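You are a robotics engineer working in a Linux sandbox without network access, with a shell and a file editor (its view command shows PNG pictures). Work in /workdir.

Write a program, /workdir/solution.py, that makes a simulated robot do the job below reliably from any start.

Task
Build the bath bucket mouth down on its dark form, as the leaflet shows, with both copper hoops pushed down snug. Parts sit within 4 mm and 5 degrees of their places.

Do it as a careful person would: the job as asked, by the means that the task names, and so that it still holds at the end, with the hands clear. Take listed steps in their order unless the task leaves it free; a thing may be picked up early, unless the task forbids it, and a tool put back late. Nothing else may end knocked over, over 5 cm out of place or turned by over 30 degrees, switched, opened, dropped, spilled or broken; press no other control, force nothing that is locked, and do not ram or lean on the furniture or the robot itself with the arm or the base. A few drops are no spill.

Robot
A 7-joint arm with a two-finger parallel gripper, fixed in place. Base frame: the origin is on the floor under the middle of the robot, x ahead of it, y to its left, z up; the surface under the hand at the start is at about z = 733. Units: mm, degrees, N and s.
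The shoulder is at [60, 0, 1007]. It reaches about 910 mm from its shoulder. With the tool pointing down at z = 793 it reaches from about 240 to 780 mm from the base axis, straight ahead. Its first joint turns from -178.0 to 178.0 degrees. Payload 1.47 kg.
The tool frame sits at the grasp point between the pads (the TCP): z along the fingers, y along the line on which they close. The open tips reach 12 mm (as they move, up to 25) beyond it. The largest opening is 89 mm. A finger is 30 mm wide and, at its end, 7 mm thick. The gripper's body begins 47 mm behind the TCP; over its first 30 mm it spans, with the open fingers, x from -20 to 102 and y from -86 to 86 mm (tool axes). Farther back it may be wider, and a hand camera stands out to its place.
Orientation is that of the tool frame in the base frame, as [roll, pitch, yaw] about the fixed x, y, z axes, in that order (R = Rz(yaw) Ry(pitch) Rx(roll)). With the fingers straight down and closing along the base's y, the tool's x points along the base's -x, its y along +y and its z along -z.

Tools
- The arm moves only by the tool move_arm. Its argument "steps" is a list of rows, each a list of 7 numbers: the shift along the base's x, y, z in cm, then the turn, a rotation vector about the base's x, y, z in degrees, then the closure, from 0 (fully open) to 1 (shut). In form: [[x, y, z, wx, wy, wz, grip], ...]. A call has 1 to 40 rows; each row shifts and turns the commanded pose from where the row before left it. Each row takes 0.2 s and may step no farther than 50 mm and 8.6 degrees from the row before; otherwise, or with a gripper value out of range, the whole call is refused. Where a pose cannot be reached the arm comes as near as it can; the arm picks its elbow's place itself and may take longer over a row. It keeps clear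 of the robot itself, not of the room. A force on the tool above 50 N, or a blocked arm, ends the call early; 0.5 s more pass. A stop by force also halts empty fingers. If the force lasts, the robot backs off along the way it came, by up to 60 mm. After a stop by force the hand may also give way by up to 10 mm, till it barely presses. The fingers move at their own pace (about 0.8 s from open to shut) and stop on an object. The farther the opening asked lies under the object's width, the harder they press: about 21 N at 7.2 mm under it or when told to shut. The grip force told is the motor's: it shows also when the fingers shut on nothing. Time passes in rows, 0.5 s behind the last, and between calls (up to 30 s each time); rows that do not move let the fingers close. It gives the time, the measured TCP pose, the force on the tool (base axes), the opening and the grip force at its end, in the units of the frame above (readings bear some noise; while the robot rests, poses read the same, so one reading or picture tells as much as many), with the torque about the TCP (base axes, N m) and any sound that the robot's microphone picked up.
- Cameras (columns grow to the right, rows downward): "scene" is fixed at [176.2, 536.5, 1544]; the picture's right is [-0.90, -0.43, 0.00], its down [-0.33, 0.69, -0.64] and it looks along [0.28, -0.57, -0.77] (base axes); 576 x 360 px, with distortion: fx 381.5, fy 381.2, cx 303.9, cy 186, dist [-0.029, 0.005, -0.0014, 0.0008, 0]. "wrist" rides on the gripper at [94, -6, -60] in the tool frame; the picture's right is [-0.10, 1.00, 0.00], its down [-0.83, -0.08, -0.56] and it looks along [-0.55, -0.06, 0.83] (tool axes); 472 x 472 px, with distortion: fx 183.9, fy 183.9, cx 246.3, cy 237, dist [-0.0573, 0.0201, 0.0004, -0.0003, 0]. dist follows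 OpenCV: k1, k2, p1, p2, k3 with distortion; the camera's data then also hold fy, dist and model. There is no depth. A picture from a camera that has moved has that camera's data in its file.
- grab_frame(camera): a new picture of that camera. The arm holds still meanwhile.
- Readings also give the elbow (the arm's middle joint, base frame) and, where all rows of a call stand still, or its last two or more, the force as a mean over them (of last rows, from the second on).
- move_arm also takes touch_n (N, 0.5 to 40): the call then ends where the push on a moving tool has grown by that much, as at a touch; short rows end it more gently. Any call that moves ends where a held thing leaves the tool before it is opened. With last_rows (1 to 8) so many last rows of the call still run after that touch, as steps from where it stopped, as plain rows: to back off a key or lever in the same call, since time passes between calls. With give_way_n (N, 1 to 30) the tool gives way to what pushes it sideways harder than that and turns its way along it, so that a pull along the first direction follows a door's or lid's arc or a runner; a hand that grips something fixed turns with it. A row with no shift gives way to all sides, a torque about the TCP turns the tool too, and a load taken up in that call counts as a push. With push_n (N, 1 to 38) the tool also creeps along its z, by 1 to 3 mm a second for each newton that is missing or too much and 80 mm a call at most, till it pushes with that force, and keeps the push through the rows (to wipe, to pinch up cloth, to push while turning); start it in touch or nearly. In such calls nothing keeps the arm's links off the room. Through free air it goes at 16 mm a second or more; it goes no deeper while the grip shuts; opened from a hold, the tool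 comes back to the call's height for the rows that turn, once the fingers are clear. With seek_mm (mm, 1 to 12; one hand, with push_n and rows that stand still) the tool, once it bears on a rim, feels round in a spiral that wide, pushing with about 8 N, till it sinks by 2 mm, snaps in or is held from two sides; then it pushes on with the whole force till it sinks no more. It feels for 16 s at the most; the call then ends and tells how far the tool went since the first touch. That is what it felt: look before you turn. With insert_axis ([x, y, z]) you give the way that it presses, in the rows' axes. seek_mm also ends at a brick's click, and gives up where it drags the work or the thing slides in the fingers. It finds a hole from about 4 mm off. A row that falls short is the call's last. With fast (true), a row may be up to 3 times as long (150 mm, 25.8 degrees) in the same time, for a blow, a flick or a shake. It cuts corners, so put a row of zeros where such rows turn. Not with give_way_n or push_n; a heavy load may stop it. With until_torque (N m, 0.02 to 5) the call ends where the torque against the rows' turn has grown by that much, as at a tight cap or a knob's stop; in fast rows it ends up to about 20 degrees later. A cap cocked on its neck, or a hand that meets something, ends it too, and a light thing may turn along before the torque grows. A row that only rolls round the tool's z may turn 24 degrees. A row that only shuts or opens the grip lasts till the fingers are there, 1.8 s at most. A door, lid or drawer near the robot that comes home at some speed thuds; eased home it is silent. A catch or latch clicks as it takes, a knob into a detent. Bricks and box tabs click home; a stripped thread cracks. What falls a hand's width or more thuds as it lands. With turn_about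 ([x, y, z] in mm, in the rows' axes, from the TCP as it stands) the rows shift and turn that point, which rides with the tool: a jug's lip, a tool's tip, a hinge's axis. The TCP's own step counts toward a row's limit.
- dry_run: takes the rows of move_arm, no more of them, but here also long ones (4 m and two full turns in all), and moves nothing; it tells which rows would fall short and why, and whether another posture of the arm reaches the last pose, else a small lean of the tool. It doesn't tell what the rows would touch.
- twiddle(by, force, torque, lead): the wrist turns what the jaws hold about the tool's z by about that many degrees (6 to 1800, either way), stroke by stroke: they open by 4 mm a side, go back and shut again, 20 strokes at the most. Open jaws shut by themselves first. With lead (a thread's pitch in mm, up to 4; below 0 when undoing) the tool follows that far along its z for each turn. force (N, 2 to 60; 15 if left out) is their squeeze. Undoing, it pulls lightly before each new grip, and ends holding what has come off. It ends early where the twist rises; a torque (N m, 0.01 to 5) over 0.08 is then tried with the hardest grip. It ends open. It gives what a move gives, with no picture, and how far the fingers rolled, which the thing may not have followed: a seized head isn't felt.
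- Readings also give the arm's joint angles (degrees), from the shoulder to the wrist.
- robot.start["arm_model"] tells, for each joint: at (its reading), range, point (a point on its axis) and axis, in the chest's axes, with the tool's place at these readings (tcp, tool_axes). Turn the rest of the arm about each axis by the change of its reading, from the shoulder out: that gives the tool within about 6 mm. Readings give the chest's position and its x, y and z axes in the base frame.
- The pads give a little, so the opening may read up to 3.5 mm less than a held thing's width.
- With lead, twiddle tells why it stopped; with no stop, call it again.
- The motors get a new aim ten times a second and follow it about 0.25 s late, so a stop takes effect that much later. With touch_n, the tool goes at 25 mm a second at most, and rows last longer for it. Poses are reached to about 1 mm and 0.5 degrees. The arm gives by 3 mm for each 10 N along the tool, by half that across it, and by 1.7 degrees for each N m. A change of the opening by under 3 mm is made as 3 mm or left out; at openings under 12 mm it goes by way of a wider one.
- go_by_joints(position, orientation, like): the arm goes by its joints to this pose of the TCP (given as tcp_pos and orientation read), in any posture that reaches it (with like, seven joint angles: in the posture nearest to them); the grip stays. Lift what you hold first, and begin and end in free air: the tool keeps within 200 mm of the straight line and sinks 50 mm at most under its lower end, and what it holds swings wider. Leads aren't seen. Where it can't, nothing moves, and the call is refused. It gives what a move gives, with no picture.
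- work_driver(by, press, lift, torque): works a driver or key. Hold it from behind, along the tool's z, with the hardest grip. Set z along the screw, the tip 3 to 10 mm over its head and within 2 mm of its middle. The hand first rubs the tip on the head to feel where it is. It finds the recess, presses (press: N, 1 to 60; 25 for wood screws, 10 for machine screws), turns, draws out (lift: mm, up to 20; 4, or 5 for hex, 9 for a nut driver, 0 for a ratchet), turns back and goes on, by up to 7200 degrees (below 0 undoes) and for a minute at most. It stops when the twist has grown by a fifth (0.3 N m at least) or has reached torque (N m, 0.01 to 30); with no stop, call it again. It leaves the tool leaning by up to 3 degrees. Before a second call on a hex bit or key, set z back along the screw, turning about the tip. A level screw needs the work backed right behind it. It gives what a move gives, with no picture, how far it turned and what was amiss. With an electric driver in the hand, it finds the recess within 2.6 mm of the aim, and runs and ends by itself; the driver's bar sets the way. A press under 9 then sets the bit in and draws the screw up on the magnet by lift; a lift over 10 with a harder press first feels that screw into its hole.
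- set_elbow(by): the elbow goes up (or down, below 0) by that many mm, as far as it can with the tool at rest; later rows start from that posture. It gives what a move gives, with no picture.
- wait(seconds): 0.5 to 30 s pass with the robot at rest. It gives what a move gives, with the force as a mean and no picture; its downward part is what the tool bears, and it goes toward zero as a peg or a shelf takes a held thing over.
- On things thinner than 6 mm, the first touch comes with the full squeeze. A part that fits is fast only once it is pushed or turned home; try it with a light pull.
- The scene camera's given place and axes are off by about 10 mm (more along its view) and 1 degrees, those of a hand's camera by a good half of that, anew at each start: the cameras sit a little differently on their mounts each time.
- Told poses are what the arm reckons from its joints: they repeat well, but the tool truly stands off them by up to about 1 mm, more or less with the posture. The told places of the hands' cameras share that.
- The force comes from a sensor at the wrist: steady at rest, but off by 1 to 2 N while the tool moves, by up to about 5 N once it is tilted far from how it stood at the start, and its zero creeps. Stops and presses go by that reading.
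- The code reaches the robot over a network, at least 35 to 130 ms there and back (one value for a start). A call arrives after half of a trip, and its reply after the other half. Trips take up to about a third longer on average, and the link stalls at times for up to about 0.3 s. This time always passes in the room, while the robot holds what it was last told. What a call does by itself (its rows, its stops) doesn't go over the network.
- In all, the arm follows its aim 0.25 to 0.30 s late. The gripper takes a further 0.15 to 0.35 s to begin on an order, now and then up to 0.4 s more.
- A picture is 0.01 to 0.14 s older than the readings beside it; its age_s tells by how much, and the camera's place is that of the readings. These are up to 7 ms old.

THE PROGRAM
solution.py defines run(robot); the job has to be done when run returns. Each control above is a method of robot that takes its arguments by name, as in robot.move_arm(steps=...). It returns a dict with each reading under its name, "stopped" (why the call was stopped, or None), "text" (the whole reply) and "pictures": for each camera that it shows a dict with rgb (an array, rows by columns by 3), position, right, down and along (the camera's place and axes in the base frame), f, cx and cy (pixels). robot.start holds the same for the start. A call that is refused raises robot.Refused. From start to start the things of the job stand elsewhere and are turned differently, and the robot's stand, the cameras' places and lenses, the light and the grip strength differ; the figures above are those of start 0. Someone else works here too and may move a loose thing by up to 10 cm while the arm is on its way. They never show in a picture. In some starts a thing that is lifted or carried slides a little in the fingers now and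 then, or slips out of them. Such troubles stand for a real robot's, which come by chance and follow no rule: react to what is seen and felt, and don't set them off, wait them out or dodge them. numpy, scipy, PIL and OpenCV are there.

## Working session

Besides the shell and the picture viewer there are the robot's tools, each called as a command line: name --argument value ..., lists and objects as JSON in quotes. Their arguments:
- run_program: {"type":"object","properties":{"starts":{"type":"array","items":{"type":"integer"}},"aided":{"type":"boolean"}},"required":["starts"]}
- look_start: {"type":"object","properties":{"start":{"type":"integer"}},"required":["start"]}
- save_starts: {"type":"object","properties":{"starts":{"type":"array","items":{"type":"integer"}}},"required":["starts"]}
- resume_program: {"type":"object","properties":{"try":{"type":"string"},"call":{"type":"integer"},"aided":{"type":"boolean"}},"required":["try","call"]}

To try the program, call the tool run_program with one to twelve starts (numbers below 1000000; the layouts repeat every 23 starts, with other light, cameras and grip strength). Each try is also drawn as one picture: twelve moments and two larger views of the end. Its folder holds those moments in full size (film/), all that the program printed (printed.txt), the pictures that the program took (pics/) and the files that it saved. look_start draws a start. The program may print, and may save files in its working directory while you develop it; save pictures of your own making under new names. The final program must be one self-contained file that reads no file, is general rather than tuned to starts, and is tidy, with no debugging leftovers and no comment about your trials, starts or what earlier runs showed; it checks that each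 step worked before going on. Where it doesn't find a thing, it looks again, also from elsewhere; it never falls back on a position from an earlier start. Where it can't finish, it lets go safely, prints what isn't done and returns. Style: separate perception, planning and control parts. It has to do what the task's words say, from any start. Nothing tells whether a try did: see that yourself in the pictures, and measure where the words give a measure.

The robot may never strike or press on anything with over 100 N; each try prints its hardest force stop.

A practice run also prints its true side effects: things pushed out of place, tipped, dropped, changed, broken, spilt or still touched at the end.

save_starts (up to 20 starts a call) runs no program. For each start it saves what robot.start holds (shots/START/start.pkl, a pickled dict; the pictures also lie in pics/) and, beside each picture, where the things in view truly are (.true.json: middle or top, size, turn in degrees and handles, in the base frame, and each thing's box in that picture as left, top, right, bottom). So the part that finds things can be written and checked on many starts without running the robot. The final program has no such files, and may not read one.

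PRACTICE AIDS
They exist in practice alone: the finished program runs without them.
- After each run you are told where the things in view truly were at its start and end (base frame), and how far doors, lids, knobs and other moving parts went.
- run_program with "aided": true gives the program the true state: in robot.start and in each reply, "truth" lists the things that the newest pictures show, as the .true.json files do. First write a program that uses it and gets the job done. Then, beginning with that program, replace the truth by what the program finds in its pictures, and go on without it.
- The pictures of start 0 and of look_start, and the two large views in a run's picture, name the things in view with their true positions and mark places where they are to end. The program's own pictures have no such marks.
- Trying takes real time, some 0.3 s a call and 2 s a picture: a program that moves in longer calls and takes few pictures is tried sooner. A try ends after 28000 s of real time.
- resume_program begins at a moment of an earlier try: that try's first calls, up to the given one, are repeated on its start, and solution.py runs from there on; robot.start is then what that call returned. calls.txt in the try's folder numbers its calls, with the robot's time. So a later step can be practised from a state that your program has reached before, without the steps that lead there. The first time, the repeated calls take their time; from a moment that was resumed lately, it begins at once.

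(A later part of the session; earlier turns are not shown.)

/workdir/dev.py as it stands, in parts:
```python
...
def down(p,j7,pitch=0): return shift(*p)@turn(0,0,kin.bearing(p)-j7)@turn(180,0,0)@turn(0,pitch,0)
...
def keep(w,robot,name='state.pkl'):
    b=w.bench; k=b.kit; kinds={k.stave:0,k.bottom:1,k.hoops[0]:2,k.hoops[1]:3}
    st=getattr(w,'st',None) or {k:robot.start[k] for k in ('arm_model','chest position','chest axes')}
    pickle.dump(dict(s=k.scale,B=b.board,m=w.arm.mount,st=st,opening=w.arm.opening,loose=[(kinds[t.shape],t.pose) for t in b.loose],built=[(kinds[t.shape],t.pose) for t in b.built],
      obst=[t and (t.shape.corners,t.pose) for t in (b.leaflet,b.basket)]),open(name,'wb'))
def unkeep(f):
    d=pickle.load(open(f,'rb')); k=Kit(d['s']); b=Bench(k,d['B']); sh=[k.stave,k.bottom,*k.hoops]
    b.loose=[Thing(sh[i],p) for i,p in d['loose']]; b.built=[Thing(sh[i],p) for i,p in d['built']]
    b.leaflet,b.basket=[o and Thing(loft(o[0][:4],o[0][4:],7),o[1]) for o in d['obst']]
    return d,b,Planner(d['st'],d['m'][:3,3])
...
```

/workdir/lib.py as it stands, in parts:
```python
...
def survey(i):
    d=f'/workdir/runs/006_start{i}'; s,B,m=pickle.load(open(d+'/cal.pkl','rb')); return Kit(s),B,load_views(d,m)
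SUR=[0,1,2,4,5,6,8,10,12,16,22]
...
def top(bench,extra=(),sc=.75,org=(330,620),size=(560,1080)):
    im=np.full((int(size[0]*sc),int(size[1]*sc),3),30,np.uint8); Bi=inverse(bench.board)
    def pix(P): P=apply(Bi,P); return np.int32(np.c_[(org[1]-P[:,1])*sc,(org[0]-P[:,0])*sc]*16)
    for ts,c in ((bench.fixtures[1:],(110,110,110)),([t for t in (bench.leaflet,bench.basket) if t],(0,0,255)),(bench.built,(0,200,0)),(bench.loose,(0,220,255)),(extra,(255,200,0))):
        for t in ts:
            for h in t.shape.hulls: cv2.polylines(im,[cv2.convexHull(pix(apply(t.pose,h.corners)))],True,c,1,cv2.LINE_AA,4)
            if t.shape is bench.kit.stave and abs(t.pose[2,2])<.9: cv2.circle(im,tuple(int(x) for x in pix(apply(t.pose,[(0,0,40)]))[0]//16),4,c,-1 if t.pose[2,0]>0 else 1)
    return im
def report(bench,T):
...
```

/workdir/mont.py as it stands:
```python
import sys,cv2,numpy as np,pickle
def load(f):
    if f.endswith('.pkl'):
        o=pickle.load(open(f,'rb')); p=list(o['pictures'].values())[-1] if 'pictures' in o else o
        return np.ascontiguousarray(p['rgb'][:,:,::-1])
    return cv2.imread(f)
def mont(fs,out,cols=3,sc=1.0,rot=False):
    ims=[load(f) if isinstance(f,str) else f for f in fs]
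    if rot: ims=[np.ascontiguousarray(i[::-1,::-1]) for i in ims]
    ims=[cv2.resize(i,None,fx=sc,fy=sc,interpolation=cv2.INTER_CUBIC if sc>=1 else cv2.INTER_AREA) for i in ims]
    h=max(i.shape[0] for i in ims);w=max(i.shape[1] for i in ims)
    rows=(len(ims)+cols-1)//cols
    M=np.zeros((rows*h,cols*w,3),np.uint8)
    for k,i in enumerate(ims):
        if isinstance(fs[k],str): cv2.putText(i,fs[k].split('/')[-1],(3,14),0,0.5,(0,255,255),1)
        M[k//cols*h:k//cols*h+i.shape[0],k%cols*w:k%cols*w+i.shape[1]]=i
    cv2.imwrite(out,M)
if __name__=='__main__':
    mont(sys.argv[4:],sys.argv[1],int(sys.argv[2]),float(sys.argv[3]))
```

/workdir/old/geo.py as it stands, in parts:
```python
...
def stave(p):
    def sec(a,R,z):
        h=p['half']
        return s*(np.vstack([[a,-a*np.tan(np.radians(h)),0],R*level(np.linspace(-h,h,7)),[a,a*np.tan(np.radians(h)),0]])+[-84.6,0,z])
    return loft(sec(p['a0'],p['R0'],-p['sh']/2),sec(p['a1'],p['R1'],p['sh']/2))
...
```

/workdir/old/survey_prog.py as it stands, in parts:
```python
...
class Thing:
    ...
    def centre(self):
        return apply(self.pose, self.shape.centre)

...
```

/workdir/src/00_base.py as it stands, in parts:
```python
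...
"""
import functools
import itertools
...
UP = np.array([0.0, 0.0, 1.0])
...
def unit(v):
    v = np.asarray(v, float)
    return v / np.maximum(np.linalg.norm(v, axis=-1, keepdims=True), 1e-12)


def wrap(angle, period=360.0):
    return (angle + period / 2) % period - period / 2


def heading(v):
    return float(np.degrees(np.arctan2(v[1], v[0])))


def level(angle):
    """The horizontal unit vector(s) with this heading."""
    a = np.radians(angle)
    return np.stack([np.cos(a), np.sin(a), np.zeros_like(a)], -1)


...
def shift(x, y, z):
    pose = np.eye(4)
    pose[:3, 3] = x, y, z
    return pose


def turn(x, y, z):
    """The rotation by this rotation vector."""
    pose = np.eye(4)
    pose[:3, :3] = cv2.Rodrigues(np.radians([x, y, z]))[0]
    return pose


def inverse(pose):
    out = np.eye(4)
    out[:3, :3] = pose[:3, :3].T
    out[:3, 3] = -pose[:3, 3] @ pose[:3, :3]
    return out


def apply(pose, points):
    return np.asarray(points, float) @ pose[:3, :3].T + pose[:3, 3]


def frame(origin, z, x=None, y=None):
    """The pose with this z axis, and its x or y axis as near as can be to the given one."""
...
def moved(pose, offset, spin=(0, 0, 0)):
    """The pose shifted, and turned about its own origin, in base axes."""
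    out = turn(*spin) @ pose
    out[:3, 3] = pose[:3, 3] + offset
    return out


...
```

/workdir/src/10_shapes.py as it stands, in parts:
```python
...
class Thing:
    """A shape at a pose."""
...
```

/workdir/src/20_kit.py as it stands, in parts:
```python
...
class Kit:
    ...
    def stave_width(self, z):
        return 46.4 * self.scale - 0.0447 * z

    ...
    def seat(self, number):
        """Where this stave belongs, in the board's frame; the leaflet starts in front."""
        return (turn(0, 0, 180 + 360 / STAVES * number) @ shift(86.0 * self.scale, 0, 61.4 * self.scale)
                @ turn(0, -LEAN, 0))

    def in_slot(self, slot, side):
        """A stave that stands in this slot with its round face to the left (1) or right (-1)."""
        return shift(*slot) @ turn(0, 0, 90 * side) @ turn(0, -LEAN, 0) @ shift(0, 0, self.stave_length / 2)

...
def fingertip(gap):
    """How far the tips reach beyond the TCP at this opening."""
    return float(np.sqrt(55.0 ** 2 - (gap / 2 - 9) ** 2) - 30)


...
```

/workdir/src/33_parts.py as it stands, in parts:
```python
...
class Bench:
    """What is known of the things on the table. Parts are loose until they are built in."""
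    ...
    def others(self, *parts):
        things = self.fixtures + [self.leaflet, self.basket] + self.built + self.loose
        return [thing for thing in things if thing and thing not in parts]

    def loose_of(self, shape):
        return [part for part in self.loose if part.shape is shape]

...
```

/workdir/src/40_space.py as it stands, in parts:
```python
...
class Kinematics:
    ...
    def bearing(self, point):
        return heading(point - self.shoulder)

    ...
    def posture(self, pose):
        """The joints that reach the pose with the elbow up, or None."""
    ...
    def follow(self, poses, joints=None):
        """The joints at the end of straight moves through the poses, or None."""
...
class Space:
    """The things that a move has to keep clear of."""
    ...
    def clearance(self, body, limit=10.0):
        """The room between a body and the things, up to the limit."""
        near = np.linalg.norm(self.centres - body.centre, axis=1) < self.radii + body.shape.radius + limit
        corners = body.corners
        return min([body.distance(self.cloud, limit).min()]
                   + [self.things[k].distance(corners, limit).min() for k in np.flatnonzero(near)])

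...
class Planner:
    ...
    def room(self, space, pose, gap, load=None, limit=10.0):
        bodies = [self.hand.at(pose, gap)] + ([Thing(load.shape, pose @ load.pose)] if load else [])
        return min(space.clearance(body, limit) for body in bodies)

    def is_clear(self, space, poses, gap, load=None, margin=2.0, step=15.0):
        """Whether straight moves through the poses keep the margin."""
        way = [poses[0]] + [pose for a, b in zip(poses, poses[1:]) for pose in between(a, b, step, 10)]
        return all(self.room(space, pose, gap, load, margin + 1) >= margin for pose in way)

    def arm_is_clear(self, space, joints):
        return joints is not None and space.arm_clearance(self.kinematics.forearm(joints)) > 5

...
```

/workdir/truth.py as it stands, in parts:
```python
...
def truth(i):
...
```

run_program --starts '[3,7,9,11,13,14,15,17,18,19,20,21]'

```text
start 3: the program ran to its end; ended at 72 s after 57 calls; force stops 0; side effects: none; picture: runs/014_start3/film.png
truly, at the start (base frame, mm): bucket bottom middle [404.0, 175.0, 818.0], turned -179.0 degrees; bucket stave middle [562.0, 79.0, 791.0], turned 91.0 degrees; bucket stave middle [562.0, 116.0, 791.0], turned 91.0 degrees; bucket stave middle [652.0, 232.0, 740.0], turned 135.0 degrees; bucket stave middle [561.0, 190.0, 791.0], turned 91.0 degrees; bucket stave middle [561.0, 227.0, 791.0], turned 91.0 degrees; bucket stave middle [606.0, 326.0, 740.0], turned -163.0 degrees; bucket stave middle [565.0, -234.0, 791.0], turned -89.0 degrees; bucket stave middle [566.0, -271.0, 791.0], turned -89.0 degrees; bucket stave middle [566.0, -308.0, 791.0], turned -89.0 degrees; bucket stave middle [567.0, -345.0, 791.0], turned -89.0 degrees; bucket stave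 middle [567.0, -382.0, 791.0], turned -89.0 degrees; bucket stave middle [567.0, -419.0, 791.0], turned -89.0 degrees; large copper hoop middle [389.0, -354.0, 750.0], turned -96.0 degrees; small copper hoop middle [396.0, 209.0, 750.0], turned 84.0 degrees; bucket form middle [462.0, -78.0, 784.0], turned -89.0 degrees
truly, at the end (base frame, mm): bucket bottom middle [404.0, 175.0, 818.0], turned -179.0 degrees; bucket stave middle [562.0, 79.0, 791.0], turned 91.0 degrees; bucket stave middle [562.0, 116.0, 791.0], turned 91.0 degrees; bucket stave middle [652.0, 232.0, 740.0], turned 135.0 degrees; bucket stave middle [561.0, 190.0, 791.0], turned 91.0 degrees; bucket stave middle [561.0, 227.0, 791.0], turned 91.0 degrees; bucket stave middle [606.0, 326.0, 740.0], turned -163.0 degrees; bucket stave middle [565.0, -234.0, 791.0], turned -89.0 degrees; bucket stave middle [566.0, -271.0, 791.0], turned -89.0 degrees; bucket stave middle [566.0, -308.0, 791.0], turned -89.0 degrees; bucket stave middle [567.0, -345.0, 791.0], turned -89.0 degrees; bucket stave middle [567.0, -382.0, 791.0], turned -89.0 degrees; bucket stave middle [567.0, -419.0, 791.0], turned -89.0 degrees; large copper hoop middle [389.0, -354.0, 750.0], turned -96.0 degrees; small copper hoop middle [396.0, 209.0, 750.0], turned 84.0 degrees; bucket form middle [462.0, -78.0, 784.0], turned -89.0 degrees
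0.971 [463.02 -77.77 743.66] 15 0.57 True True

start 7: the program ran to its end; ended at 74 s after 57 calls; force stops 0; side effects: none; picture: runs/014_start7/film.png
truly, at the start (base frame, mm): bucket bottom middle [104.0, 534.0, 815.0], turned -130.0 degrees; bucket stave middle [241.0, 732.0, 740.0], turned -73.0 degrees; bucket stave middle [253.0, 617.0, 789.0], turned 140.0 degrees; bucket stave middle [224.0, 642.0, 789.0], turned 140.0 degrees; bucket stave middle [189.0, 773.0, 740.0], turned -72.0 degrees; bucket stave middle [167.0, 690.0, 789.0], turned 140.0 degrees; bucket stave middle [52.0, 718.0, 736.0], turned -97.0 degrees; bucket stave middle [520.0, 417.0, 788.0], turned 75.0 degrees; bucket stave middle [555.0, 364.0, 789.0], turned -40.0 degrees; bucket stave middle [584.0, 340.0, 789.0], turned -40.0 degrees; bucket stave middle [622.0, 327.0, 789.0], turned -40.0 degrees; bucket stave middle [642.0, 291.0, 789.0], turned -40.0 degrees; bucket stave middle [418.0, 244.0, 744.0], turned 60.0 degrees; large copper hoop middle [104.0, 534.0, 747.0], turned 140.0 degrees; small copper hoop middle [541.0, 138.0, 747.0], turned 121.0 degrees; bucket form middle [338.0, 411.0, 781.0], turned -40.0 degrees
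truly, at the end (base frame, mm): bucket bottom middle [104.0, 534.0, 815.0], turned -130.0 degrees; bucket stave middle [241.0, 732.0, 740.0], turned -67.0 degrees; bucket stave middle [253.0, 617.0, 789.0], turned 140.0 degrees; bucket stave middle [189.0, 773.0, 740.0], turned -72.0 degrees; bucket stave middle [520.0, 417.0, 788.0], turned 75.0 degrees; bucket stave middle [555.0, 364.0, 789.0], turned -40.0 degrees; bucket stave middle [584.0, 340.0, 789.0], turned -40.0 degrees; bucket stave middle [622.0, 327.0, 789.0], turned -40.0 degrees; bucket stave middle [642.0, 291.0, 789.0], turned -40.0 degrees; bucket stave middle [418.0, 244.0, 744.0], turned 60.0 degrees; large copper hoop middle [104.0, 534.0, 747.0], turned 140.0 degrees; small copper hoop middle [541.0, 138.0, 747.0], turned 121.0 degrees; bucket form middle [338.0, 411.0, 781.0], turned -40.0 degrees; bucket work board middle [326.0, 397.0, 749.0], turned -40.0 degrees; bath bucket leaflet middle [535.0, 649.0, 859.0], turned -35.0 degrees
0.987 [337.72 411.65 739.84] 15 0.54 True True

start 9: the program ran to its end; ended at 70 s after 57 calls; force stops 0; side effects: none; picture: runs/014_start9/film.png
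truly, at the start (base frame, mm): bucket bottom middle [367.0, 171.0, 817.0], turned -176.0 degrees; bucket stave middle [593.0, 219.0, 739.0], turned 53.0 degrees; bucket stave middle [529.0, 122.0, 791.0], turned 94.0 degrees; bucket stave middle [527.0, 159.0, 791.0], turned 94.0 degrees; bucket stave middle [524.0, 196.0, 791.0], turned 94.0 degrees; bucket stave middle [521.0, 233.0, 791.0], turned 94.0 degrees; bucket stave middle [409.0, 328.0, 743.0], turned -111.0 degrees; bucket stave middle [468.0, -243.0, 747.0], turned 4.0 degrees; bucket stave middle [557.0, -267.0, 791.0], turned -86.0 degrees; bucket stave middle [560.0, -304.0, 791.0], turned -86.0 degrees; bucket stave middle [563.0, -341.0, 791.0], turned -86.0 degrees; bucket stave middle [565.0, -378.0, 791.0], turned -86.0 degrees; bucket stave middle [568.0, -415.0, 791.0], turned -86.0 degrees; large copper hoop middle [367.0, 171.0, 750.0], turned 94.0 degrees; small copper hoop middle [384.0, -398.0, 750.0], turned 28.0 degrees; bucket form middle [441.0, -80.0, 784.0], turned -86.0 degrees
truly, at the end (base frame, mm): bucket bottom middle [367.0, 171.0, 817.0], turned -176.0 degrees; bucket stave middle [593.0, 219.0, 739.0], turned 53.0 degrees; bucket stave middle [529.0, 122.0, 791.0], turned 94.0 degrees; bucket stave middle [527.0, 159.0, 791.0], turned 94.0 degrees; bucket stave middle [524.0, 196.0, 791.0], turned 94.0 degrees; bucket stave middle [521.0, 233.0, 791.0], turned 94.0 degrees; bucket stave middle [409.0, 328.0, 743.0], turned -111.0 degrees; bucket stave middle [468.0, -243.0, 747.0], turned 4.0 degrees; bucket stave middle [557.0, -267.0, 791.0], turned -86.0 degrees; bucket stave middle [560.0, -304.0, 791.0], turned -86.0 degrees; bucket stave middle [563.0, -341.0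, 791.0], turned -86.0 degrees; bucket stave middle [565.0, -378.0, 791.0], turned -86.0 degrees; bucket stave middle [568.0, -415.0, 791.0], turned -86.0 degrees; large copper hoop middle [367.0, 171.0, 750.0], turned 94.0 degrees; small copper hoop middle [384.0, -398.0, 750.0], turned 28.0 degrees; bucket form middle [441.0, -80.0, 784.0], turned -86.0 degrees
0.976 [441.47 -79.94 742.79] 15 0.53 True True

start 11: the program ran to its end; ended at 78 s after 57 calls; force stops 0; side effects: none; picture: runs/014_start11/film.png
truly, at the start (base frame, mm): bucket bottom middle [398.0, 329.0, 824.0], turned -179.0 degrees; bucket stave middle [664.0, 405.0, 740.0], turned -177.0 degrees; bucket stave middle [568.0, 268.0, 795.0], turned 91.0 degrees; bucket stave middle [361.0, 238.0, 749.0], turned 157.0 degrees; bucket stave middle [700.0, 328.0, 740.0], turned -170.0 degrees; bucket stave middle [452.0, 200.0, 755.0], turned 97.0 degrees; bucket stave middle [564.0, 427.0, 795.0], turned 91.0 degrees; bucket stave middle [577.0, -109.0, 795.0], turned -89.0 degrees; bucket stave middle [578.0, -148.0, 795.0], turned -89.0 degrees; bucket stave middle [579.0, -188.0, 795.0], turned -89.0 degrees; bucket stave middle [580.0, -228.0, 795.0], turned -89.0 degrees; bucket stave middle [581.0, -267.0, 795.0], turned -89.0 degrees; bucket stave middle [582.0, -307.0, 795.0], turned -89.0 degrees; large copper hoop middle [401.0, -247.0, 751.0], turned 74.0 degrees; small copper hoop middle [389.0, 379.0, 751.0], turned -90.0 degrees; bucket form middle [464.0, 57.0, 787.0], turned -89.0 degrees
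truly, at the end (base frame, mm): bucket bottom middle [398.0, 329.0, 824.0], turned -179.0 degrees; bucket stave middle [664.0, 405.0, 740.0], turned -177.0 degrees; bucket stave middle [568.0, 268.0, 795.0], turned 91.0 degrees; bucket stave middle [361.0, 238.0, 749.0], turned 157.0 degrees; bucket stave middle [700.0, 328.0, 740.0], turned -170.0 degrees; bucket stave middle [452.0, 200.0, 755.0], turned 97.0 degrees; bucket stave middle [564.0, 427.0, 795.0], turned 91.0 degrees; bucket stave middle [577.0, -109.0, 795.0], turned -89.0 degrees; bucket stave middle [578.0, -148.0, 795.0], turned -89.0 degrees; bucket stave middle [579.0, -188.0, 795.0], turned -89.0 degrees; bucket stave middle [580.0, -228.0, 795.0], turned -89.0 degrees; bucket stave middle [581.0, -267.0, 795.0], turned -89.0 degrees; bucket stave middle [582.0, -307.0, 795.0], turned -89.0 degrees; large copper hoop middle [401.0, -247.0, 751.0], turned 74.0 degrees; small copper hoop middle [389.0, 379.0, 751.0], turned -90.0 degrees; bucket form middle [464.0, 57.0, 787.0], turned -89.0 degrees
1.044 [464.59  56.35 743.75] 15 0.52 True True

start 13: the program ran to its end; ended at 74 s after 57 calls; force stops 0; side effects: none; picture: runs/014_start13/film.png
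truly, at the start (base frame, mm): bucket bottom middle [177.0, 483.0, 822.0], turned -132.0 degrees; bucket stave middle [315.0, 454.0, 750.0], turned 57.0 degrees; bucket stave middle [333.0, 561.0, 795.0], turned 138.0 degrees; bucket stave middle [378.0, 654.0, 742.0], turned 172.0 degrees; bucket stave middle [314.0, 711.0, 742.0], turned -177.0 degrees; bucket stave middle [248.0, 638.0, 795.0], turned 138.0 degrees; bucket stave middle [148.0, 663.0, 748.0], turned -61.0 degrees; bucket stave middle [601.0, 316.0, 795.0], turned -42.0 degrees; bucket stave middle [629.0, 290.0, 795.0], turned -42.0 degrees; bucket stave middle [657.0, 264.0, 795.0], turned -42.0 degrees; bucket stave middle [686.0, 239.0, 795.0], turned -42.0 degrees; bucket stave middle [714.0, 213.0, 795.0], turned -42.0 degrees; bucket stave middle [742.0, 187.0, 795.0], turned -42.0 degrees; large copper hoop middle [177.0, 483.0, 753.0], turned 138.0 degrees; small copper hoop middle [557.0, 134.0, 753.0], turned -35.0 degrees; bucket form middle [410.0, 348.0, 788.0], turned -42.0 degrees
truly, at the end (base frame, mm): bucket bottom middle [177.0, 483.0, 822.0], turned -132.0 degrees; bucket stave middle [315.0, 454.0, 750.0], turned 57.0 degrees; bucket stave middle [333.0, 561.0, 795.0], turned 138.0 degrees; bucket stave middle [378.0, 654.0, 742.0], turned 172.0 degrees; bucket stave middle [314.0, 711.0, 742.0], turned -177.0 degrees; bucket stave middle [248.0, 638.0, 795.0], turned 138.0 degrees; bucket stave middle [148.0, 663.0, 748.0], turned -61.0 degrees; bucket stave middle [601.0, 316.0, 795.0], turned -42.0 degrees; bucket stave middle [629.0, 290.0, 795.0], turned -42.0 degrees; bucket stave middle [657.0, 264.0, 795.0], turned -42.0 degrees; bucket stave middle [686.0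, 239.0, 795.0], turned -42.0 degrees; bucket stave middle [714.0, 213.0, 795.0], turned -42.0 degrees; bucket stave middle [742.0, 187.0, 795.0], turned -42.0 degrees; large copper hoop middle [177.0, 483.0, 753.0], turned 138.0 degrees; small copper hoop middle [557.0, 134.0, 753.0], turned -35.0 degrees; bucket form middle [410.0, 348.0, 788.0], turned -42.0 degrees
1.004 [409.79 347.33 746.03] 15 0.62 True True

start 14: the program ran to its end; ended at 75 s after 57 calls; force stops 0; side effects: none; picture: runs/014_start14/film.png
truly, at the start (base frame, mm): bucket bottom middle [400.0, 175.0, 821.0], turned 179.0 degrees; bucket stave middle [558.0, 72.0, 794.0], turned 89.0 degrees; bucket stave middle [566.0, 110.0, 794.0], turned 88.0 degrees; bucket stave middle [649.0, 185.0, 741.0], turned 142.0 degrees; bucket stave middle [556.0, 172.0, 769.0], turned 177.0 degrees; bucket stave middle [561.0, 223.0, 794.0], turned 89.0 degrees; bucket stave middle [562.0, 261.0, 794.0], turned 89.0 degrees; bucket stave middle [551.0, -248.0, 794.0], turned -91.0 degrees; bucket stave middle [550.0, -287.0, 794.0], turned -91.0 degrees; bucket stave middle [455.0, -375.0, 761.0], turned 7.0 degrees; bucket stave middle [548.0, -361.0, 794.0], turned -91.0 degrees; bucket stave middle [547.0, -399.0, 794.0], turned -91.0 degrees; bucket stave middle [546.0, -437.0, 794.0], turned -91.0 degrees; large copper hoop middle [400.0, 175.0, 752.0], turned 89.0 degrees; small copper hoop middle [350.0, -394.0, 752.0], turned -88.0 degrees; bucket form middle [450.0, -85.0, 787.0], turned -91.0 degrees
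truly, at the end (base frame, mm): bucket bottom middle [400.0, 175.0, 821.0], turned 179.0 degrees; bucket stave middle [558.0, 72.0, 794.0], turned 89.0 degrees; bucket stave middle [566.0, 110.0, 794.0], turned 88.0 degrees; bucket stave middle [649.0, 185.0, 741.0], turned 142.0 degrees; bucket stave middle [556.0, 172.0, 769.0], turned 177.0 degrees; bucket stave middle [561.0, 223.0, 794.0], turned 89.0 degrees; bucket stave middle [562.0, 261.0, 794.0], turned 89.0 degrees; bucket stave middle [551.0, -248.0, 794.0], turned -91.0 degrees; bucket stave middle [550.0, -287.0, 794.0], turned -91.0 degrees; bucket stave middle [455.0, -375.0, 761.0], turned 7.0 degrees; bucket stave middle [548.0, -361.0, 794.0], turned -91.0 degrees; bucket stave middle [547.0, -399.0, 794.0], turned -91.0 degrees; bucket stave middle [546.0, -437.0, 794.0], turned -91.0 degrees; large copper hoop middle [400.0, 175.0, 752.0], turned 89.0 degrees; small copper hoop middle [350.0, -394.0, 752.0], turned -88.0 degrees; bucket form middle [450.0, -85.0, 787.0], turned -91.0 degrees
0.992 [450.67 -85.47 744.95] 15 0.63 True True

start 15: the program ran to its end; ended at 75 s after 57 calls; force stops 0; side effects: none; picture: runs/014_start15/film.png
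truly, at the start (base frame, mm): bucket bottom middle [440.0, 171.0, 815.0], turned 175.0 degrees; bucket stave middle [577.0, 64.0, 789.0], turned 85.0 degrees; bucket stave middle [651.0, 93.0, 736.0], turned 77.0 degrees; bucket stave middle [582.0, 137.0, 789.0], turned 85.0 degrees; bucket stave middle [576.0, 174.0, 789.0], turned 85.0 degrees; bucket stave middle [685.0, 198.0, 736.0], turned -66.0 degrees; bucket stave middle [591.0, 248.0, 789.0], turned 85.0 degrees; bucket stave middle [551.0, -253.0, 789.0], turned -95.0 degrees; bucket stave middle [548.0, -290.0, 789.0], turned -95.0 degrees; bucket stave middle [546.0, -328.0, 789.0], turned -95.0 degrees; bucket stave middle [543.0, -365.0, 789.0], turned -95.0 degrees; bucket stave middle [540.0, -402.0, 789.0], turned -95.0 degrees; bucket stave middle [519.0, -439.0, 789.0], turned -93.0 degrees; large copper hoop middle [440.0, 214.0, 747.0], turned -148.0 degrees; small copper hoop middle [388.0, -389.0, 747.0], turned -37.0 degrees; bucket form middle [462.0, -87.0, 781.0], turned -95.0 degrees
truly, at the end (base frame, mm): bucket bottom middle [440.0, 171.0, 815.0], turned 175.0 degrees; bucket stave middle [577.0, 64.0, 789.0], turned 85.0 degrees; bucket stave middle [651.0, 93.0, 736.0], turned 77.0 degrees; bucket stave middle [582.0, 137.0, 789.0], turned 85.0 degrees; bucket stave middle [576.0, 174.0, 789.0], turned 85.0 degrees; bucket stave middle [685.0, 198.0, 736.0], turned -66.0 degrees; bucket stave middle [591.0, 248.0, 789.0], turned 85.0 degrees; bucket stave middle [551.0, -253.0, 789.0], turned -95.0 degrees; bucket stave middle [548.0, -290.0, 789.0], turned -95.0 degrees; large copper hoop middle [440.0, 214.0, 747.0], turned -148.0 degrees; small copper hoop middle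 [388.0, -389.0, 747.0], turned -37.0 degrees; bucket form middle [462.0, -87.0, 781.0], turned -95.0 degrees; bucket work board middle [443.0, -86.0, 749.0], turned -95.0 degrees; bath bucket leaflet middle [753.0, -139.0, 856.0], turned -99.0 degrees
0.978 [461.7  -86.87 740.07] 15 0.51 True True

start 17: the program ran to its end; ended at 71 s after 57 calls; force stops 0; side effects: none; picture: runs/014_start17/film.png
truly, at the start (base frame, mm): bucket bottom middle [123.0, 532.0, 807.0], turned -132.0 degrees; bucket stave middle [254.0, 748.0, 729.0], turned 173.0 degrees; bucket stave middle [272.0, 609.0, 781.0], turned 138.0 degrees; bucket stave middle [245.0, 634.0, 781.0], turned 138.0 degrees; bucket stave middle [217.0, 658.0, 781.0], turned 138.0 degrees; bucket stave middle [190.0, 683.0, 781.0], turned 138.0 degrees; bucket stave middle [167.0, 777.0, 732.0], turned -54.0 degrees; bucket stave middle [533.0, 375.0, 781.0], turned -42.0 degrees; bucket stave middle [561.0, 350.0, 781.0], turned -42.0 degrees; bucket stave middle [588.0, 326.0, 781.0], turned -42.0 degrees; bucket stave middle [616.0, 301.0, 781.0], turned -42.0 degrees; bucket stave middle [643.0, 276.0, 781.0], turned -42.0 degrees; bucket stave middle [671.0, 252.0, 781.0], turned -42.0 degrees; large copper hoop middle [123.0, 532.0, 740.0], turned 138.0 degrees; small copper hoop middle [490.0, 161.0, 740.0], turned 26.0 degrees; bucket form middle [349.0, 404.0, 773.0], turned -42.0 degrees
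truly, at the end (base frame, mm): bucket bottom middle [123.0, 532.0, 807.0], turned -132.0 degrees; bucket stave middle [254.0, 748.0, 729.0], turned 173.0 degrees; bucket stave middle [272.0, 609.0, 781.0], turned 138.0 degrees; bucket stave middle [245.0, 634.0, 781.0], turned 138.0 degrees; bucket stave middle [217.0, 658.0, 781.0], turned 138.0 degrees; bucket stave middle [190.0, 683.0, 781.0], turned 138.0 degrees; bucket stave middle [167.0, 777.0, 732.0], turned -54.0 degrees; bucket stave middle [533.0, 375.0, 781.0], turned -42.0 degrees; bucket stave middle [561.0, 350.0, 781.0], turned -42.0 degrees; bucket stave middle [588.0, 326.0, 781.0], turned -42.0 degrees; bucket stave middle [616.0, 301.0, 781.0], turned -42.0 degrees; bucket stave middle [643.0, 276.0, 781.0], turned -42.0 degrees; bucket stave middle [671.0, 252.0, 781.0], turned -42.0 degrees; large copper hoop middle [123.0, 532.0, 740.0], turned 138.0 degrees; small copper hoop middle [490.0, 161.0, 740.0], turned 26.0 degrees; bucket form middle [349.0, 404.0, 773.0], turned -42.0 degrees
0.97 [347.6  404.72 732.4 ] 15 0.6 True True

start 18: the program ran to its end; ended at 75 s after 57 calls; force stops 0; side effects: none; picture: runs/014_start18/film.png
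truly, at the start (base frame, mm): bucket bottom middle [178.0, 565.0, 816.0], turned -135.0 degrees; bucket stave middle [359.0, 607.0, 789.0], turned 135.0 degrees; bucket stave middle [333.0, 634.0, 789.0], turned 135.0 degrees; bucket stave middle [307.0, 660.0, 789.0], turned 135.0 degrees; bucket stave middle [289.0, 771.0, 739.0], turned -118.0 degrees; bucket stave middle [254.0, 713.0, 789.0], turned 135.0 degrees; bucket stave middle [186.0, 782.0, 740.0], turned -73.0 degrees; bucket stave middle [533.0, 344.0, 746.0], turned -103.0 degrees; bucket stave middle [608.0, 357.0, 789.0], turned -45.0 degrees; bucket stave middle [634.0, 331.0, 789.0], turned -45.0 degrees; bucket stave middle [661.0, 305.0, 789.0], turned -45.0 degrees; bucket stave middle [687.0, 278.0, 789.0], turned -45.0 degrees; bucket stave middle [713.0, 252.0, 789.0], turned -45.0 degrees; large copper hoop middle [132.0, 576.0, 748.0], turned -145.0 degrees; small copper hoop middle [552.0, 117.0, 748.0], turned -145.0 degrees
truly, at the end (base frame, mm): bucket bottom middle [178.0, 565.0, 816.0], turned -135.0 degrees; bucket stave middle [359.0, 607.0, 789.0], turned 135.0 degrees; bucket stave middle [333.0, 634.0, 789.0], turned 135.0 degrees; bucket stave middle [307.0, 660.0, 789.0], turned 135.0 degrees; bucket stave middle [289.0, 771.0, 739.0], turned -118.0 degrees; bucket stave middle [254.0, 713.0, 789.0], turned 135.0 degrees; bucket stave middle [186.0, 782.0, 740.0], turned -73.0 degrees; bucket stave middle [533.0, 344.0, 746.0], turned -103.0 degrees; bucket stave middle [608.0, 357.0, 789.0], turned -45.0 degrees; bucket stave middle [634.0, 331.0, 789.0], turned -45.0 degrees; bucket stave middle [661.0, 305.0, 789.0], turned -45.0 degrees; bucket stave middle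 [687.0, 278.0, 789.0], turned -45.0 degrees; bucket stave middle [713.0, 252.0, 789.0], turned -45.0 degrees; large copper hoop middle [132.0, 576.0, 748.0], turned -145.0 degrees; small copper hoop middle [552.0, 117.0, 748.0], turned -145.0 degrees; bucket form middle [398.0, 423.0, 782.0], turned -45.0 degrees
0.977 [397.92 423.37 741.11] 15 0.56 True True

start 19: the program ran to its end; ended at 74 s after 57 calls; force stops 0; side effects: none; picture: runs/014_start19/film.png
truly, at the start (base frame, mm): bucket bottom middle [397.0, 189.0, 821.0], turned -175.0 degrees; bucket stave middle [565.0, 117.0, 793.0], turned 94.0 degrees; bucket stave middle [571.0, 158.0, 793.0], turned 94.0 degrees; bucket stave middle [568.0, 198.0, 793.0], turned 94.0 degrees; bucket stave middle [585.0, 264.0, 794.0], turned 94.0 degrees; bucket stave middle [657.0, 240.0, 737.0], turned -47.0 degrees; bucket stave middle [520.0, 321.0, 793.0], turned 150.0 degrees; bucket stave middle [415.0, -210.0, 746.0], turned 132.0 degrees; bucket stave middle [602.0, -260.0, 793.0], turned -86.0 degrees; bucket stave middle [605.0, -300.0, 793.0], turned -86.0 degrees; bucket stave middle [608.0, -339.0, 793.0], turned -86.0 degrees; bucket stave middle [611.0, -379.0, 793.0], turned -86.0 degrees; bucket stave middle [614.0, -419.0, 793.0], turned -86.0 degrees; large copper hoop middle [378.0, 254.0, 749.0], turned -88.0 degrees; small copper hoop middle [446.0, -372.0, 749.0], turned -163.0 degrees; bucket form middle [477.0, -59.0, 785.0], turned -86.0 degrees
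truly, at the end (base frame, mm): bucket bottom middle [397.0, 189.0, 821.0], turned -175.0 degrees; bucket stave middle [565.0, 117.0, 793.0], turned 94.0 degrees; bucket stave middle [571.0, 158.0, 793.0], turned 94.0 degrees; bucket stave middle [568.0, 198.0, 793.0], turned 94.0 degrees; bucket stave middle [657.0, 240.0, 737.0], turned -47.0 degrees; bucket stave middle [520.0, 321.0, 793.0], turned 150.0 degrees; bucket stave middle [415.0, -210.0, 746.0], turned 132.0 degrees; bucket stave middle [602.0, -260.0, 793.0], turned -86.0 degrees; bucket stave middle [605.0, -300.0, 793.0], turned -86.0 degrees; bucket stave middle [608.0, -339.0, 793.0], turned -86.0 degrees; bucket stave middle [611.0, -379.0, 793.0], turned -86.0 degrees; bucket stave middle [614.0, -419.0, 793.0], turned -86.0 degrees; large copper hoop middle [378.0, 254.0, 749.0], turned -88.0 degrees; small copper hoop middle [446.0, -372.0, 749.0], turned -163.0 degrees; bucket form middle [477.0, -59.0, 785.0], turned -86.0 degrees; bucket work board middle [457.0, -61.0, 751.0], turned -86.0 degrees
1.047 [476.34 -57.78 741.46] 14 0.54 True True

start 20: the program ran to its end; ended at 76 s after 57 calls; force stops 0; side effects: none; picture: runs/014_start20/film.png
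truly, at the start (base frame, mm): bucket bottom middle [410.0, 358.0, 810.0], turned -174.0 degrees; bucket stave middle [583.0, 254.0, 783.0], turned 96.0 degrees; bucket stave middle [579.0, 292.0, 783.0], turned 96.0 degrees; bucket stave middle [669.0, 360.0, 729.0], turned -165.0 degrees; bucket stave middle [572.0, 369.0, 783.0], turned 96.0 degrees; bucket stave middle [568.0, 407.0, 783.0], turned 96.0 degrees; bucket stave middle [678.0, 503.0, 729.0], turned 177.0 degrees; bucket stave middle [631.0, -81.0, 783.0], turned 96.0 degrees; bucket stave middle [454.0, -82.0, 738.0], turned -37.0 degrees; bucket stave middle [622.0, -149.0, 783.0], turned -84.0 degrees; bucket stave middle [579.0, -34.0, 738.0], turned -124.0 degrees; bucket stave middle [629.0, -226.0, 783.0], turned -84.0 degrees; bucket stave middle [633.0, -264.0, 783.0], turned -84.0 degrees; large copper hoop middle [471.0, -253.0, 740.0], turned -11.0 degrees; small copper hoop middle [390.0, 337.0, 740.0], turned 172.0 degrees; bucket form middle [493.0, 81.0, 775.0], turned -84.0 degrees
truly, at the end (base frame, mm): bucket bottom middle [410.0, 358.0, 810.0], turned -174.0 degrees; bucket stave middle [583.0, 254.0, 783.0], turned 96.0 degrees; bucket stave middle [579.0, 292.0, 783.0], turned 96.0 degrees; bucket stave middle [669.0, 360.0, 729.0], turned -165.0 degrees; bucket stave middle [572.0, 369.0, 783.0], turned 96.0 degrees; bucket stave middle [568.0, 407.0, 783.0], turned 96.0 degrees; bucket stave middle [678.0, 503.0, 729.0], turned 177.0 degrees; bucket stave middle [631.0, -81.0, 783.0], turned 96.0 degrees; bucket stave middle [454.0, -82.0, 738.0], turned -37.0 degrees; bucket stave middle [622.0, -149.0, 783.0], turned -84.0 degrees; bucket stave middle [579.0,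 -34.0, 738.0], turned -124.0 degrees; bucket stave middle [629.0, -226.0, 783.0], turned -84.0 degrees; bucket stave middle [633.0, -264.0, 783.0], turned -84.0 degrees; large copper hoop middle [471.0, -253.0, 740.0], turned -11.0 degrees; small copper hoop middle [390.0, 337.0, 740.0], turned 172.0 degrees; bucket form middle [493.0, 81.0, 775.0], turned -84.0 degrees
1.013 [493.09  81.01 732.7 ] 15 0.56 True True

start 21: the program ran to its end; ended at 66 s after 57 calls; force stops 0; side effects: none; picture: runs/014_start21/film.png
truly, at the start (base frame, mm): bucket bottom middle [164.0, 544.0, 818.0], turned -134.0 degrees; bucket stave middle [343.0, 591.0, 791.0], turned 136.0 degrees; bucket stave middle [313.0, 750.0, 739.0], turned -95.0 degrees; bucket stave middle [289.0, 642.0, 791.0], turned 136.0 degrees; bucket stave middle [263.0, 668.0, 791.0], turned 136.0 degrees; bucket stave middle [236.0, 693.0, 791.0], turned 136.0 degrees; bucket stave middle [209.0, 719.0, 791.0], turned 136.0 degrees; bucket stave middle [572.0, 374.0, 791.0], turned -44.0 degrees; bucket stave middle [598.0, 349.0, 791.0], turned -44.0 degrees; bucket stave middle [407.0, 246.0, 748.0], turned -22.0 degrees; bucket stave middle [652.0, 297.0, 791.0], turned -43.0 degrees; bucket stave middle [626.0, 272.0, 791.0], turned -135.0 degrees; bucket stave middle [706.0, 246.0, 791.0], turned -44.0 degrees; large copper hoop middle [129.0, 543.0, 750.0], turned -4.0 degrees; small copper hoop middle [547.0, 174.0, 750.0], turned 37.0 degrees
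truly, at the end (base frame, mm): bucket bottom middle [164.0, 544.0, 818.0], turned -134.0 degrees; bucket stave middle [343.0, 591.0, 791.0], turned 136.0 degrees; bucket stave middle [313.0, 750.0, 739.0], turned -95.0 degrees; bucket stave middle [289.0, 642.0, 791.0], turned 136.0 degrees; bucket stave middle [263.0, 668.0, 791.0], turned 136.0 degrees; bucket stave middle [236.0, 693.0, 791.0], turned 136.0 degrees; bucket stave middle [209.0, 719.0, 791.0], turned 136.0 degrees; bucket stave middle [572.0, 374.0, 791.0], turned -44.0 degrees; bucket stave middle [598.0, 349.0, 791.0], turned -44.0 degrees; bucket stave middle [407.0, 246.0, 748.0], turned -22.0 degrees; bucket stave middle [652.0, 297.0, 791.0], turned -43.0 degrees; bucket stave middle [626.0, 272.0, 791.0], turned -135.0 degrees; bucket stave middle [706.0, 246.0, 791.0], turned -44.0 degrees; large copper hoop middle [129.0, 543.0, 750.0], turned -4.0 degrees; small copper hoop middle [547.0, 174.0, 750.0], turned 37.0 degrees; bucket form middle [387.0, 409.0, 784.0], turned -44.0 degrees
0.974 [387.08 408.61 743.14] 15 0.56 True True
```

```bash
cd /workdir
cat > src/41_grips.py <<'E'
# ======================================================================================
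# Planning: grips
# ======================================================================================

# `local` is the tool's pose in the part's frame, `width` what lies between the pads.
Grip = collections.namedtuple("Grip", "cost local width")
# `pose` is the tool's pose on the part, `before` the one that it comes from.
Grasp = collections.namedtuple("Grasp", "grip pose before opening")


def face_grips(kit):
    """Grips on the two faces of a stave's narrow end, which stands clear of the bucket's bottom."""
    grips = []
    for tilt, flip in itertools.product((0, 10, -10, 20, -20, 30, -30), (0, 180)):
        depth = 13.5 * kit.scale - 15 * abs(np.sin(np.radians(tilt)))
        local = (shift(0, 0, kit.stave_length / 2 - depth) @ turn(180 + tilt, 0, 0) @ turn(0, 0, 90 + flip)
                 @ shift(0, 0, -fingertip(kit.stave_thickness)))
        grips.append(Grip(abs(tilt), local, kit.stave_thickness))
    return grips


def side_grip(kit, face, tilt, along, bite, flip, roll=0.0):
    """A grip across a stave's width, from over one face (1: round, -1: flat).

    The tool leans towards the narrow end by the tilt, and its tips reach past the stave's widest
    edges by the bite.
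    """
    width = kit.stave_width(along)
    sine, cosine = abs(np.sin(np.radians(tilt))) + 1e-6, np.cos(np.radians(tilt))
    behind, ahead = bite * sine / cosine, min(bite * cosine / sine, (30 - bite * sine) / cosine)
    sense = 1 if tilt >= 0 else -1
    corner = np.array([2.1 * kit.scale - face * bite, 0, along + sense * (ahead - behind) / 2])
    tip = corner + 15 * np.array([face * sine, 0, -sense * cosine])
    local = (frame(tip, (-face * cosine, 0, -sense * sine), y=(0, flip, 0)) @ turn(roll, 0, 0)
             @ shift(0, 0, -fingertip(width)))
    return Grip(60 / (ahead + behind) + 30 / bite + abs(roll) + abs(along) / 10 + abs(tilt) / 20, local, width)


def side_grips(kit, stave, tilts, alongs):
    faces = [face for face in (1, -1) if face * stave.pose[2, 0] > -0.3]
    ways = itertools.product(faces, tilts, alongs, (7, 5.5, 4, 3, 2.2), (1, -1), (0, 5, -5))
    return sorted((side_grip(kit, *way) for way in ways), key=lambda grip: grip.cost)


def grasps(planner, space, part, grips):
    """Those of the grips that the arm can reach and the hand has room for."""
    for grip in grips:
        pose = part.pose @ grip.local
        if pose[2, 2] > -0.3 or planner.room(space, pose, grip.width, limit=1.0) < 0:
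            continue
        joints = planner.kinematics.posture(pose)
        if not planner.arm_is_clear(space, joints):
            continue
        for spare, before in itertools.product((14, 9, 5), (pose @ shift(0, 0, -30), moved(pose, 30 * UP))):
            if (planner.is_clear(space, [pose, before], grip.width + spare + 2, margin=0, step=6)
                    and planner.kinematics.follow([before, pose]) is not None):
                yield Grasp(grip, pose, before, grip.width + spare)
                break


def way_out(space, part):
    """A direction in which the part can be lifted off without taking anything along, or None."""
    least = min(space.clearance(part), 0) - 1.2
    for way in [UP] + list(unit(UP + 0.4 * level(np.arange(0, 360, 45)))):
        if all(space.clearance(Thing(part.shape, moved(part.pose, lift * way))) > least for lift in range(3, 40, 4)):
            return way
    return None


def set_downs(planner, space, shape, local, width, places):
    """The tool's poses for those of the places where a part in this grip can be set down."""
    load = Thing(shape, inverse(local))
    for place in places:
        pose = place @ local
        if planner.room(space, pose, width + 16, limit=5.0) < 4:
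            continue
        above = moved(pose, 30 * UP)
        if (planner.arm_is_clear(space, planner.kinematics.follow([above, pose, pose @ shift(0, 0, -25)]))
                and planner.is_clear(space, [moved(pose, UP), above], width, load, margin=-0.8)):
            yield pose


def slot_places(kit, board):
    return [board @ kit.in_slot(slot, side) @ shift(0, 0, -kit.stave_length / 2) @ turn(0, 3, 0)
            @ shift(0, 0, kit.stave_length / 2) for slot in kit.slots for side in (1, -1)]


E
sed -i 's/^import functools/import collections\nimport functools/' src/00_base.py
cat >> lib.py <<'E'
exec(compile(open('/workdir/dev.py').read(),'dev.py','exec'))
def state(i): return unkeep(f'/workdir/runs/{"006" if i in SUR else "014"}_start{i}/state.pkl')
E
cat > t2.py <<'E'
import lib,types
from lib import *
def one(i):
    kit,B,V=survey(i); b=Bench(kit,B); b.survey(V); st=pickle.load(open(f'shots/{i}/start.pkl','rb'))
    N=types.SimpleNamespace
    keep(N(bench=b,arm=N(mount=V[0].mount,opening=89)),N(start=st),f'runs/006_start{i}/state.pkl')
    return f'{i} '+report(b,truth(i))
from multiprocessing import Pool
for r in Pool(2).imap(one,SUR): print(r)
E
python3 t2.py
cat > t.py <<'E'
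from lib import *
def one(i):
    d,b,pl=state(i); kit=b.kit; t0=time.time(); out=[]
    b.loose=[t for t in b.loose if t.shape is not kit.bottom]; b.built=[Thing(kit.bottom,b.board@shift(0,0,kit.deck+5))]
    def nxt():
        S=sorted(b.loose_of(kit.stave),key=lambda t:-t.centre[2])
        for t in S:
            sp=Space(b.others(t))
            if t.pose[2,2]>.3 and way_out(sp,t) is not None:
                for g in grasps(pl,sp,t,face_grips(kit)): return t,f'{g.grip.cost}'
        for t in S:
            sp=Space(b.others(t))
            if way_out(sp,t) is None: continue
            for g in itertools.islice(grasps(pl,sp,t,side_grips(kit,t,(0,12,22,35,45,55),(32,20,8))),60):
                for p in set_downs(pl,sp,kit.stave,g.grip.local,g.grip.width,slot_places(kit,b.board)):
                    return t,f'S[{"u" if t.pose[2,0]>0 else "d"} c{g.grip.cost:.0f} b{-np.degrees(np.arcsin(g.grip.local[2,2])):.0f}]'
    while (r:=nxt()):
        b.loose.remove(r[0]); b.built.append(Thing(kit.stave,b.board@kit.seat(len(b.built)-1))); out.append(r[1])
    left=[(apply(inverse(b.board),t.centre).round().astype(int).tolist(),round(np.linalg.norm((t.centre-pl.kinematics.shoulder)[:2])),round(wrap(heading(t.pose[:3,2])-pl.kinematics.bearing(t.centre)))) for t in b.loose_of(kit.stave)]
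    im=top(b,sc=.6,size=(500,500)); cv2.putText(im,str(i),(5,20),0,.6,(255,255,255))
    return f'{i} {time.time()-t0:.0f}s '+' '.join(o for o in out if o!='0')+f' LEFT {left}',im if left else None
from multiprocessing import Pool
ims=[]
for r,im in Pool(2).imap(one,range(23)): print(r); ims+=[im] if im is not None else []
mont(ims,'v/a.png',5)
E
python3 t.py
```

```text
0 12/12 small:0.58:1.0 large:0.52:1.1 bottom:0.78:1.1 !0.63:1.4:2/2 !0.62:1.4:2/1
1 12/12 small:0.71:1.6 large:0.51:1.3 bottom:0.85:1.3
2 12/12 small:0.68:2.0 large:0.63:1.4 bottom:0.82:1.2
4 12/12 small:0.77:0.6 large:0.61:0.8 bottom:0.85:0.5
5 12/12 small:0.75:1.0 large:0.61:1.0 bottom:0.88:1.3
6 12/12 small:0.70:0.9 large:0.60:1.1 bottom:0.81:1.5
8 12/12 small:0.71:1.2 large:0.51:1.3 bottom:0.80:0.9 !0.64:1.0:2/2 !0.61:0.6:2/2 !0.63:0.9:2/3 !0.63:1.1:100/99 !0.58:1.0:2/2 !0.65:1.2:90/90
10 12/12 small:0.81:0.7 large:0.65:0.2 bottom:0.85:0.3
12 12/12 small:0.63:0.5 large:0.56:0.7 bottom:0.86:0.6
16 12/12 small:0.68:1.1 large:0.60:1.9 bottom:0.85:1.4
22 12/12 small:0.76:1.7 large:0.60:2.1 bottom:0.81:1.9
0 7s S[u c9 b22] S[u c13 b12] S[d c16 b22] LEFT [([16, 136, 6], 385, 177), ([26, -190, 5], 496, 5), ([104, -272, 49], 608, 132), ([104, -272, 49], 608, 132)]
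1 2s S[u c8 b12] S[d c34 b35] S[d c35 b45] LEFT [([68, 416, 1], 680, -13)]
2 4s S[u c9 b22] S[d c28 b55] LEFT [([-123, -176, 5], 388, 125), ([192, 297, -3], 643, -81)]
3 1s S[d c35 b35] LEFT [([148, 403, -3], 636, -40)]
4 1s  LEFT [([215, 345, -4], 839, -37), ([19, 471, -4], 766, 81)]
5 1s  LEFT [([18, -164, 5], 532, 45), ([182, 301, -3], 758, 78)]
6 3s S[u c11 b22] S[d c17 b22] LEFT [([171, 302, -4], 638, -109), ([31, -145, 6], 491, 57)]
7 2s S[d c35 b55] S[d c34 b35] S[d c12 b45] LEFT [([51, 416, -4], 718, -34)]
8 2s S[u c9 b12] S[d c21 b35] LEFT [([190, 335, 1], 676, 17)]
9 2s S[u c9 b22] LEFT [([-3, 409, 1], 479, -15), ([172, 287, -3], 575, -122)]
10 1s 10 LEFT [([109, 207, 52], 669, -117), ([213, 291, -4], 799, -89), ([109, 207, 52], 669, -117)]
11 2s S[u c34 b35] LEFT [([-98, 183, 5], 384, -35), ([242, 266, -4], 720, -17), ([208, 343, -3], 728, -57)]
12 1s  LEFT [([184, 324, 0], 756, 93)]
13 2s  LEFT [([14, 142, 5], 520, 177), ([204, 230, -4], 727, -73), ([203, 315, -3], 754, -66), ([56, 405, 3], 668, 25)]
14 2s S[u c9 b22] S[u c9 b22] LEFT [([192, 275, -3], 617, -82)]
15 1s S[u c11 b22] S[d c37 b45] LEFT []
16 6s S[d c36 b55] LEFT [([86, 358, 25], 710, -93), ([108, 245, 51], 673, -117), ([225, 274, -4], 791, -10), ([108, 245, 51], 673, -118)]
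17 1s  LEFT [([156, 384, 0], 784, 116), ([193, 300, -3], 773, -56)]
18 2s 10 LEFT [([39, -152, 5], 585, 67), ([103, 404, -1], 792, -44), ([168, 323, -2], 804, 53)]
19 1s  LEFT [([-73, -146, 6], 412, 9), ([202, 284, -5], 643, 85), ([104, 602, 55], 726, -135)]
20 3s S[d c35 b55] LEFT [([74, -123, 6], 520, 60), ([225, 404, -5], 798, -42), ([202, 261, -4], 707, -42)]
21 2s 10 S[u c24 b22] LEFT [([196, 289, -4], 791, -13)]
22 2s S[u c9 b22] S[d c35 b55] LEFT [([180, 298, -1], 701, 90)]
```

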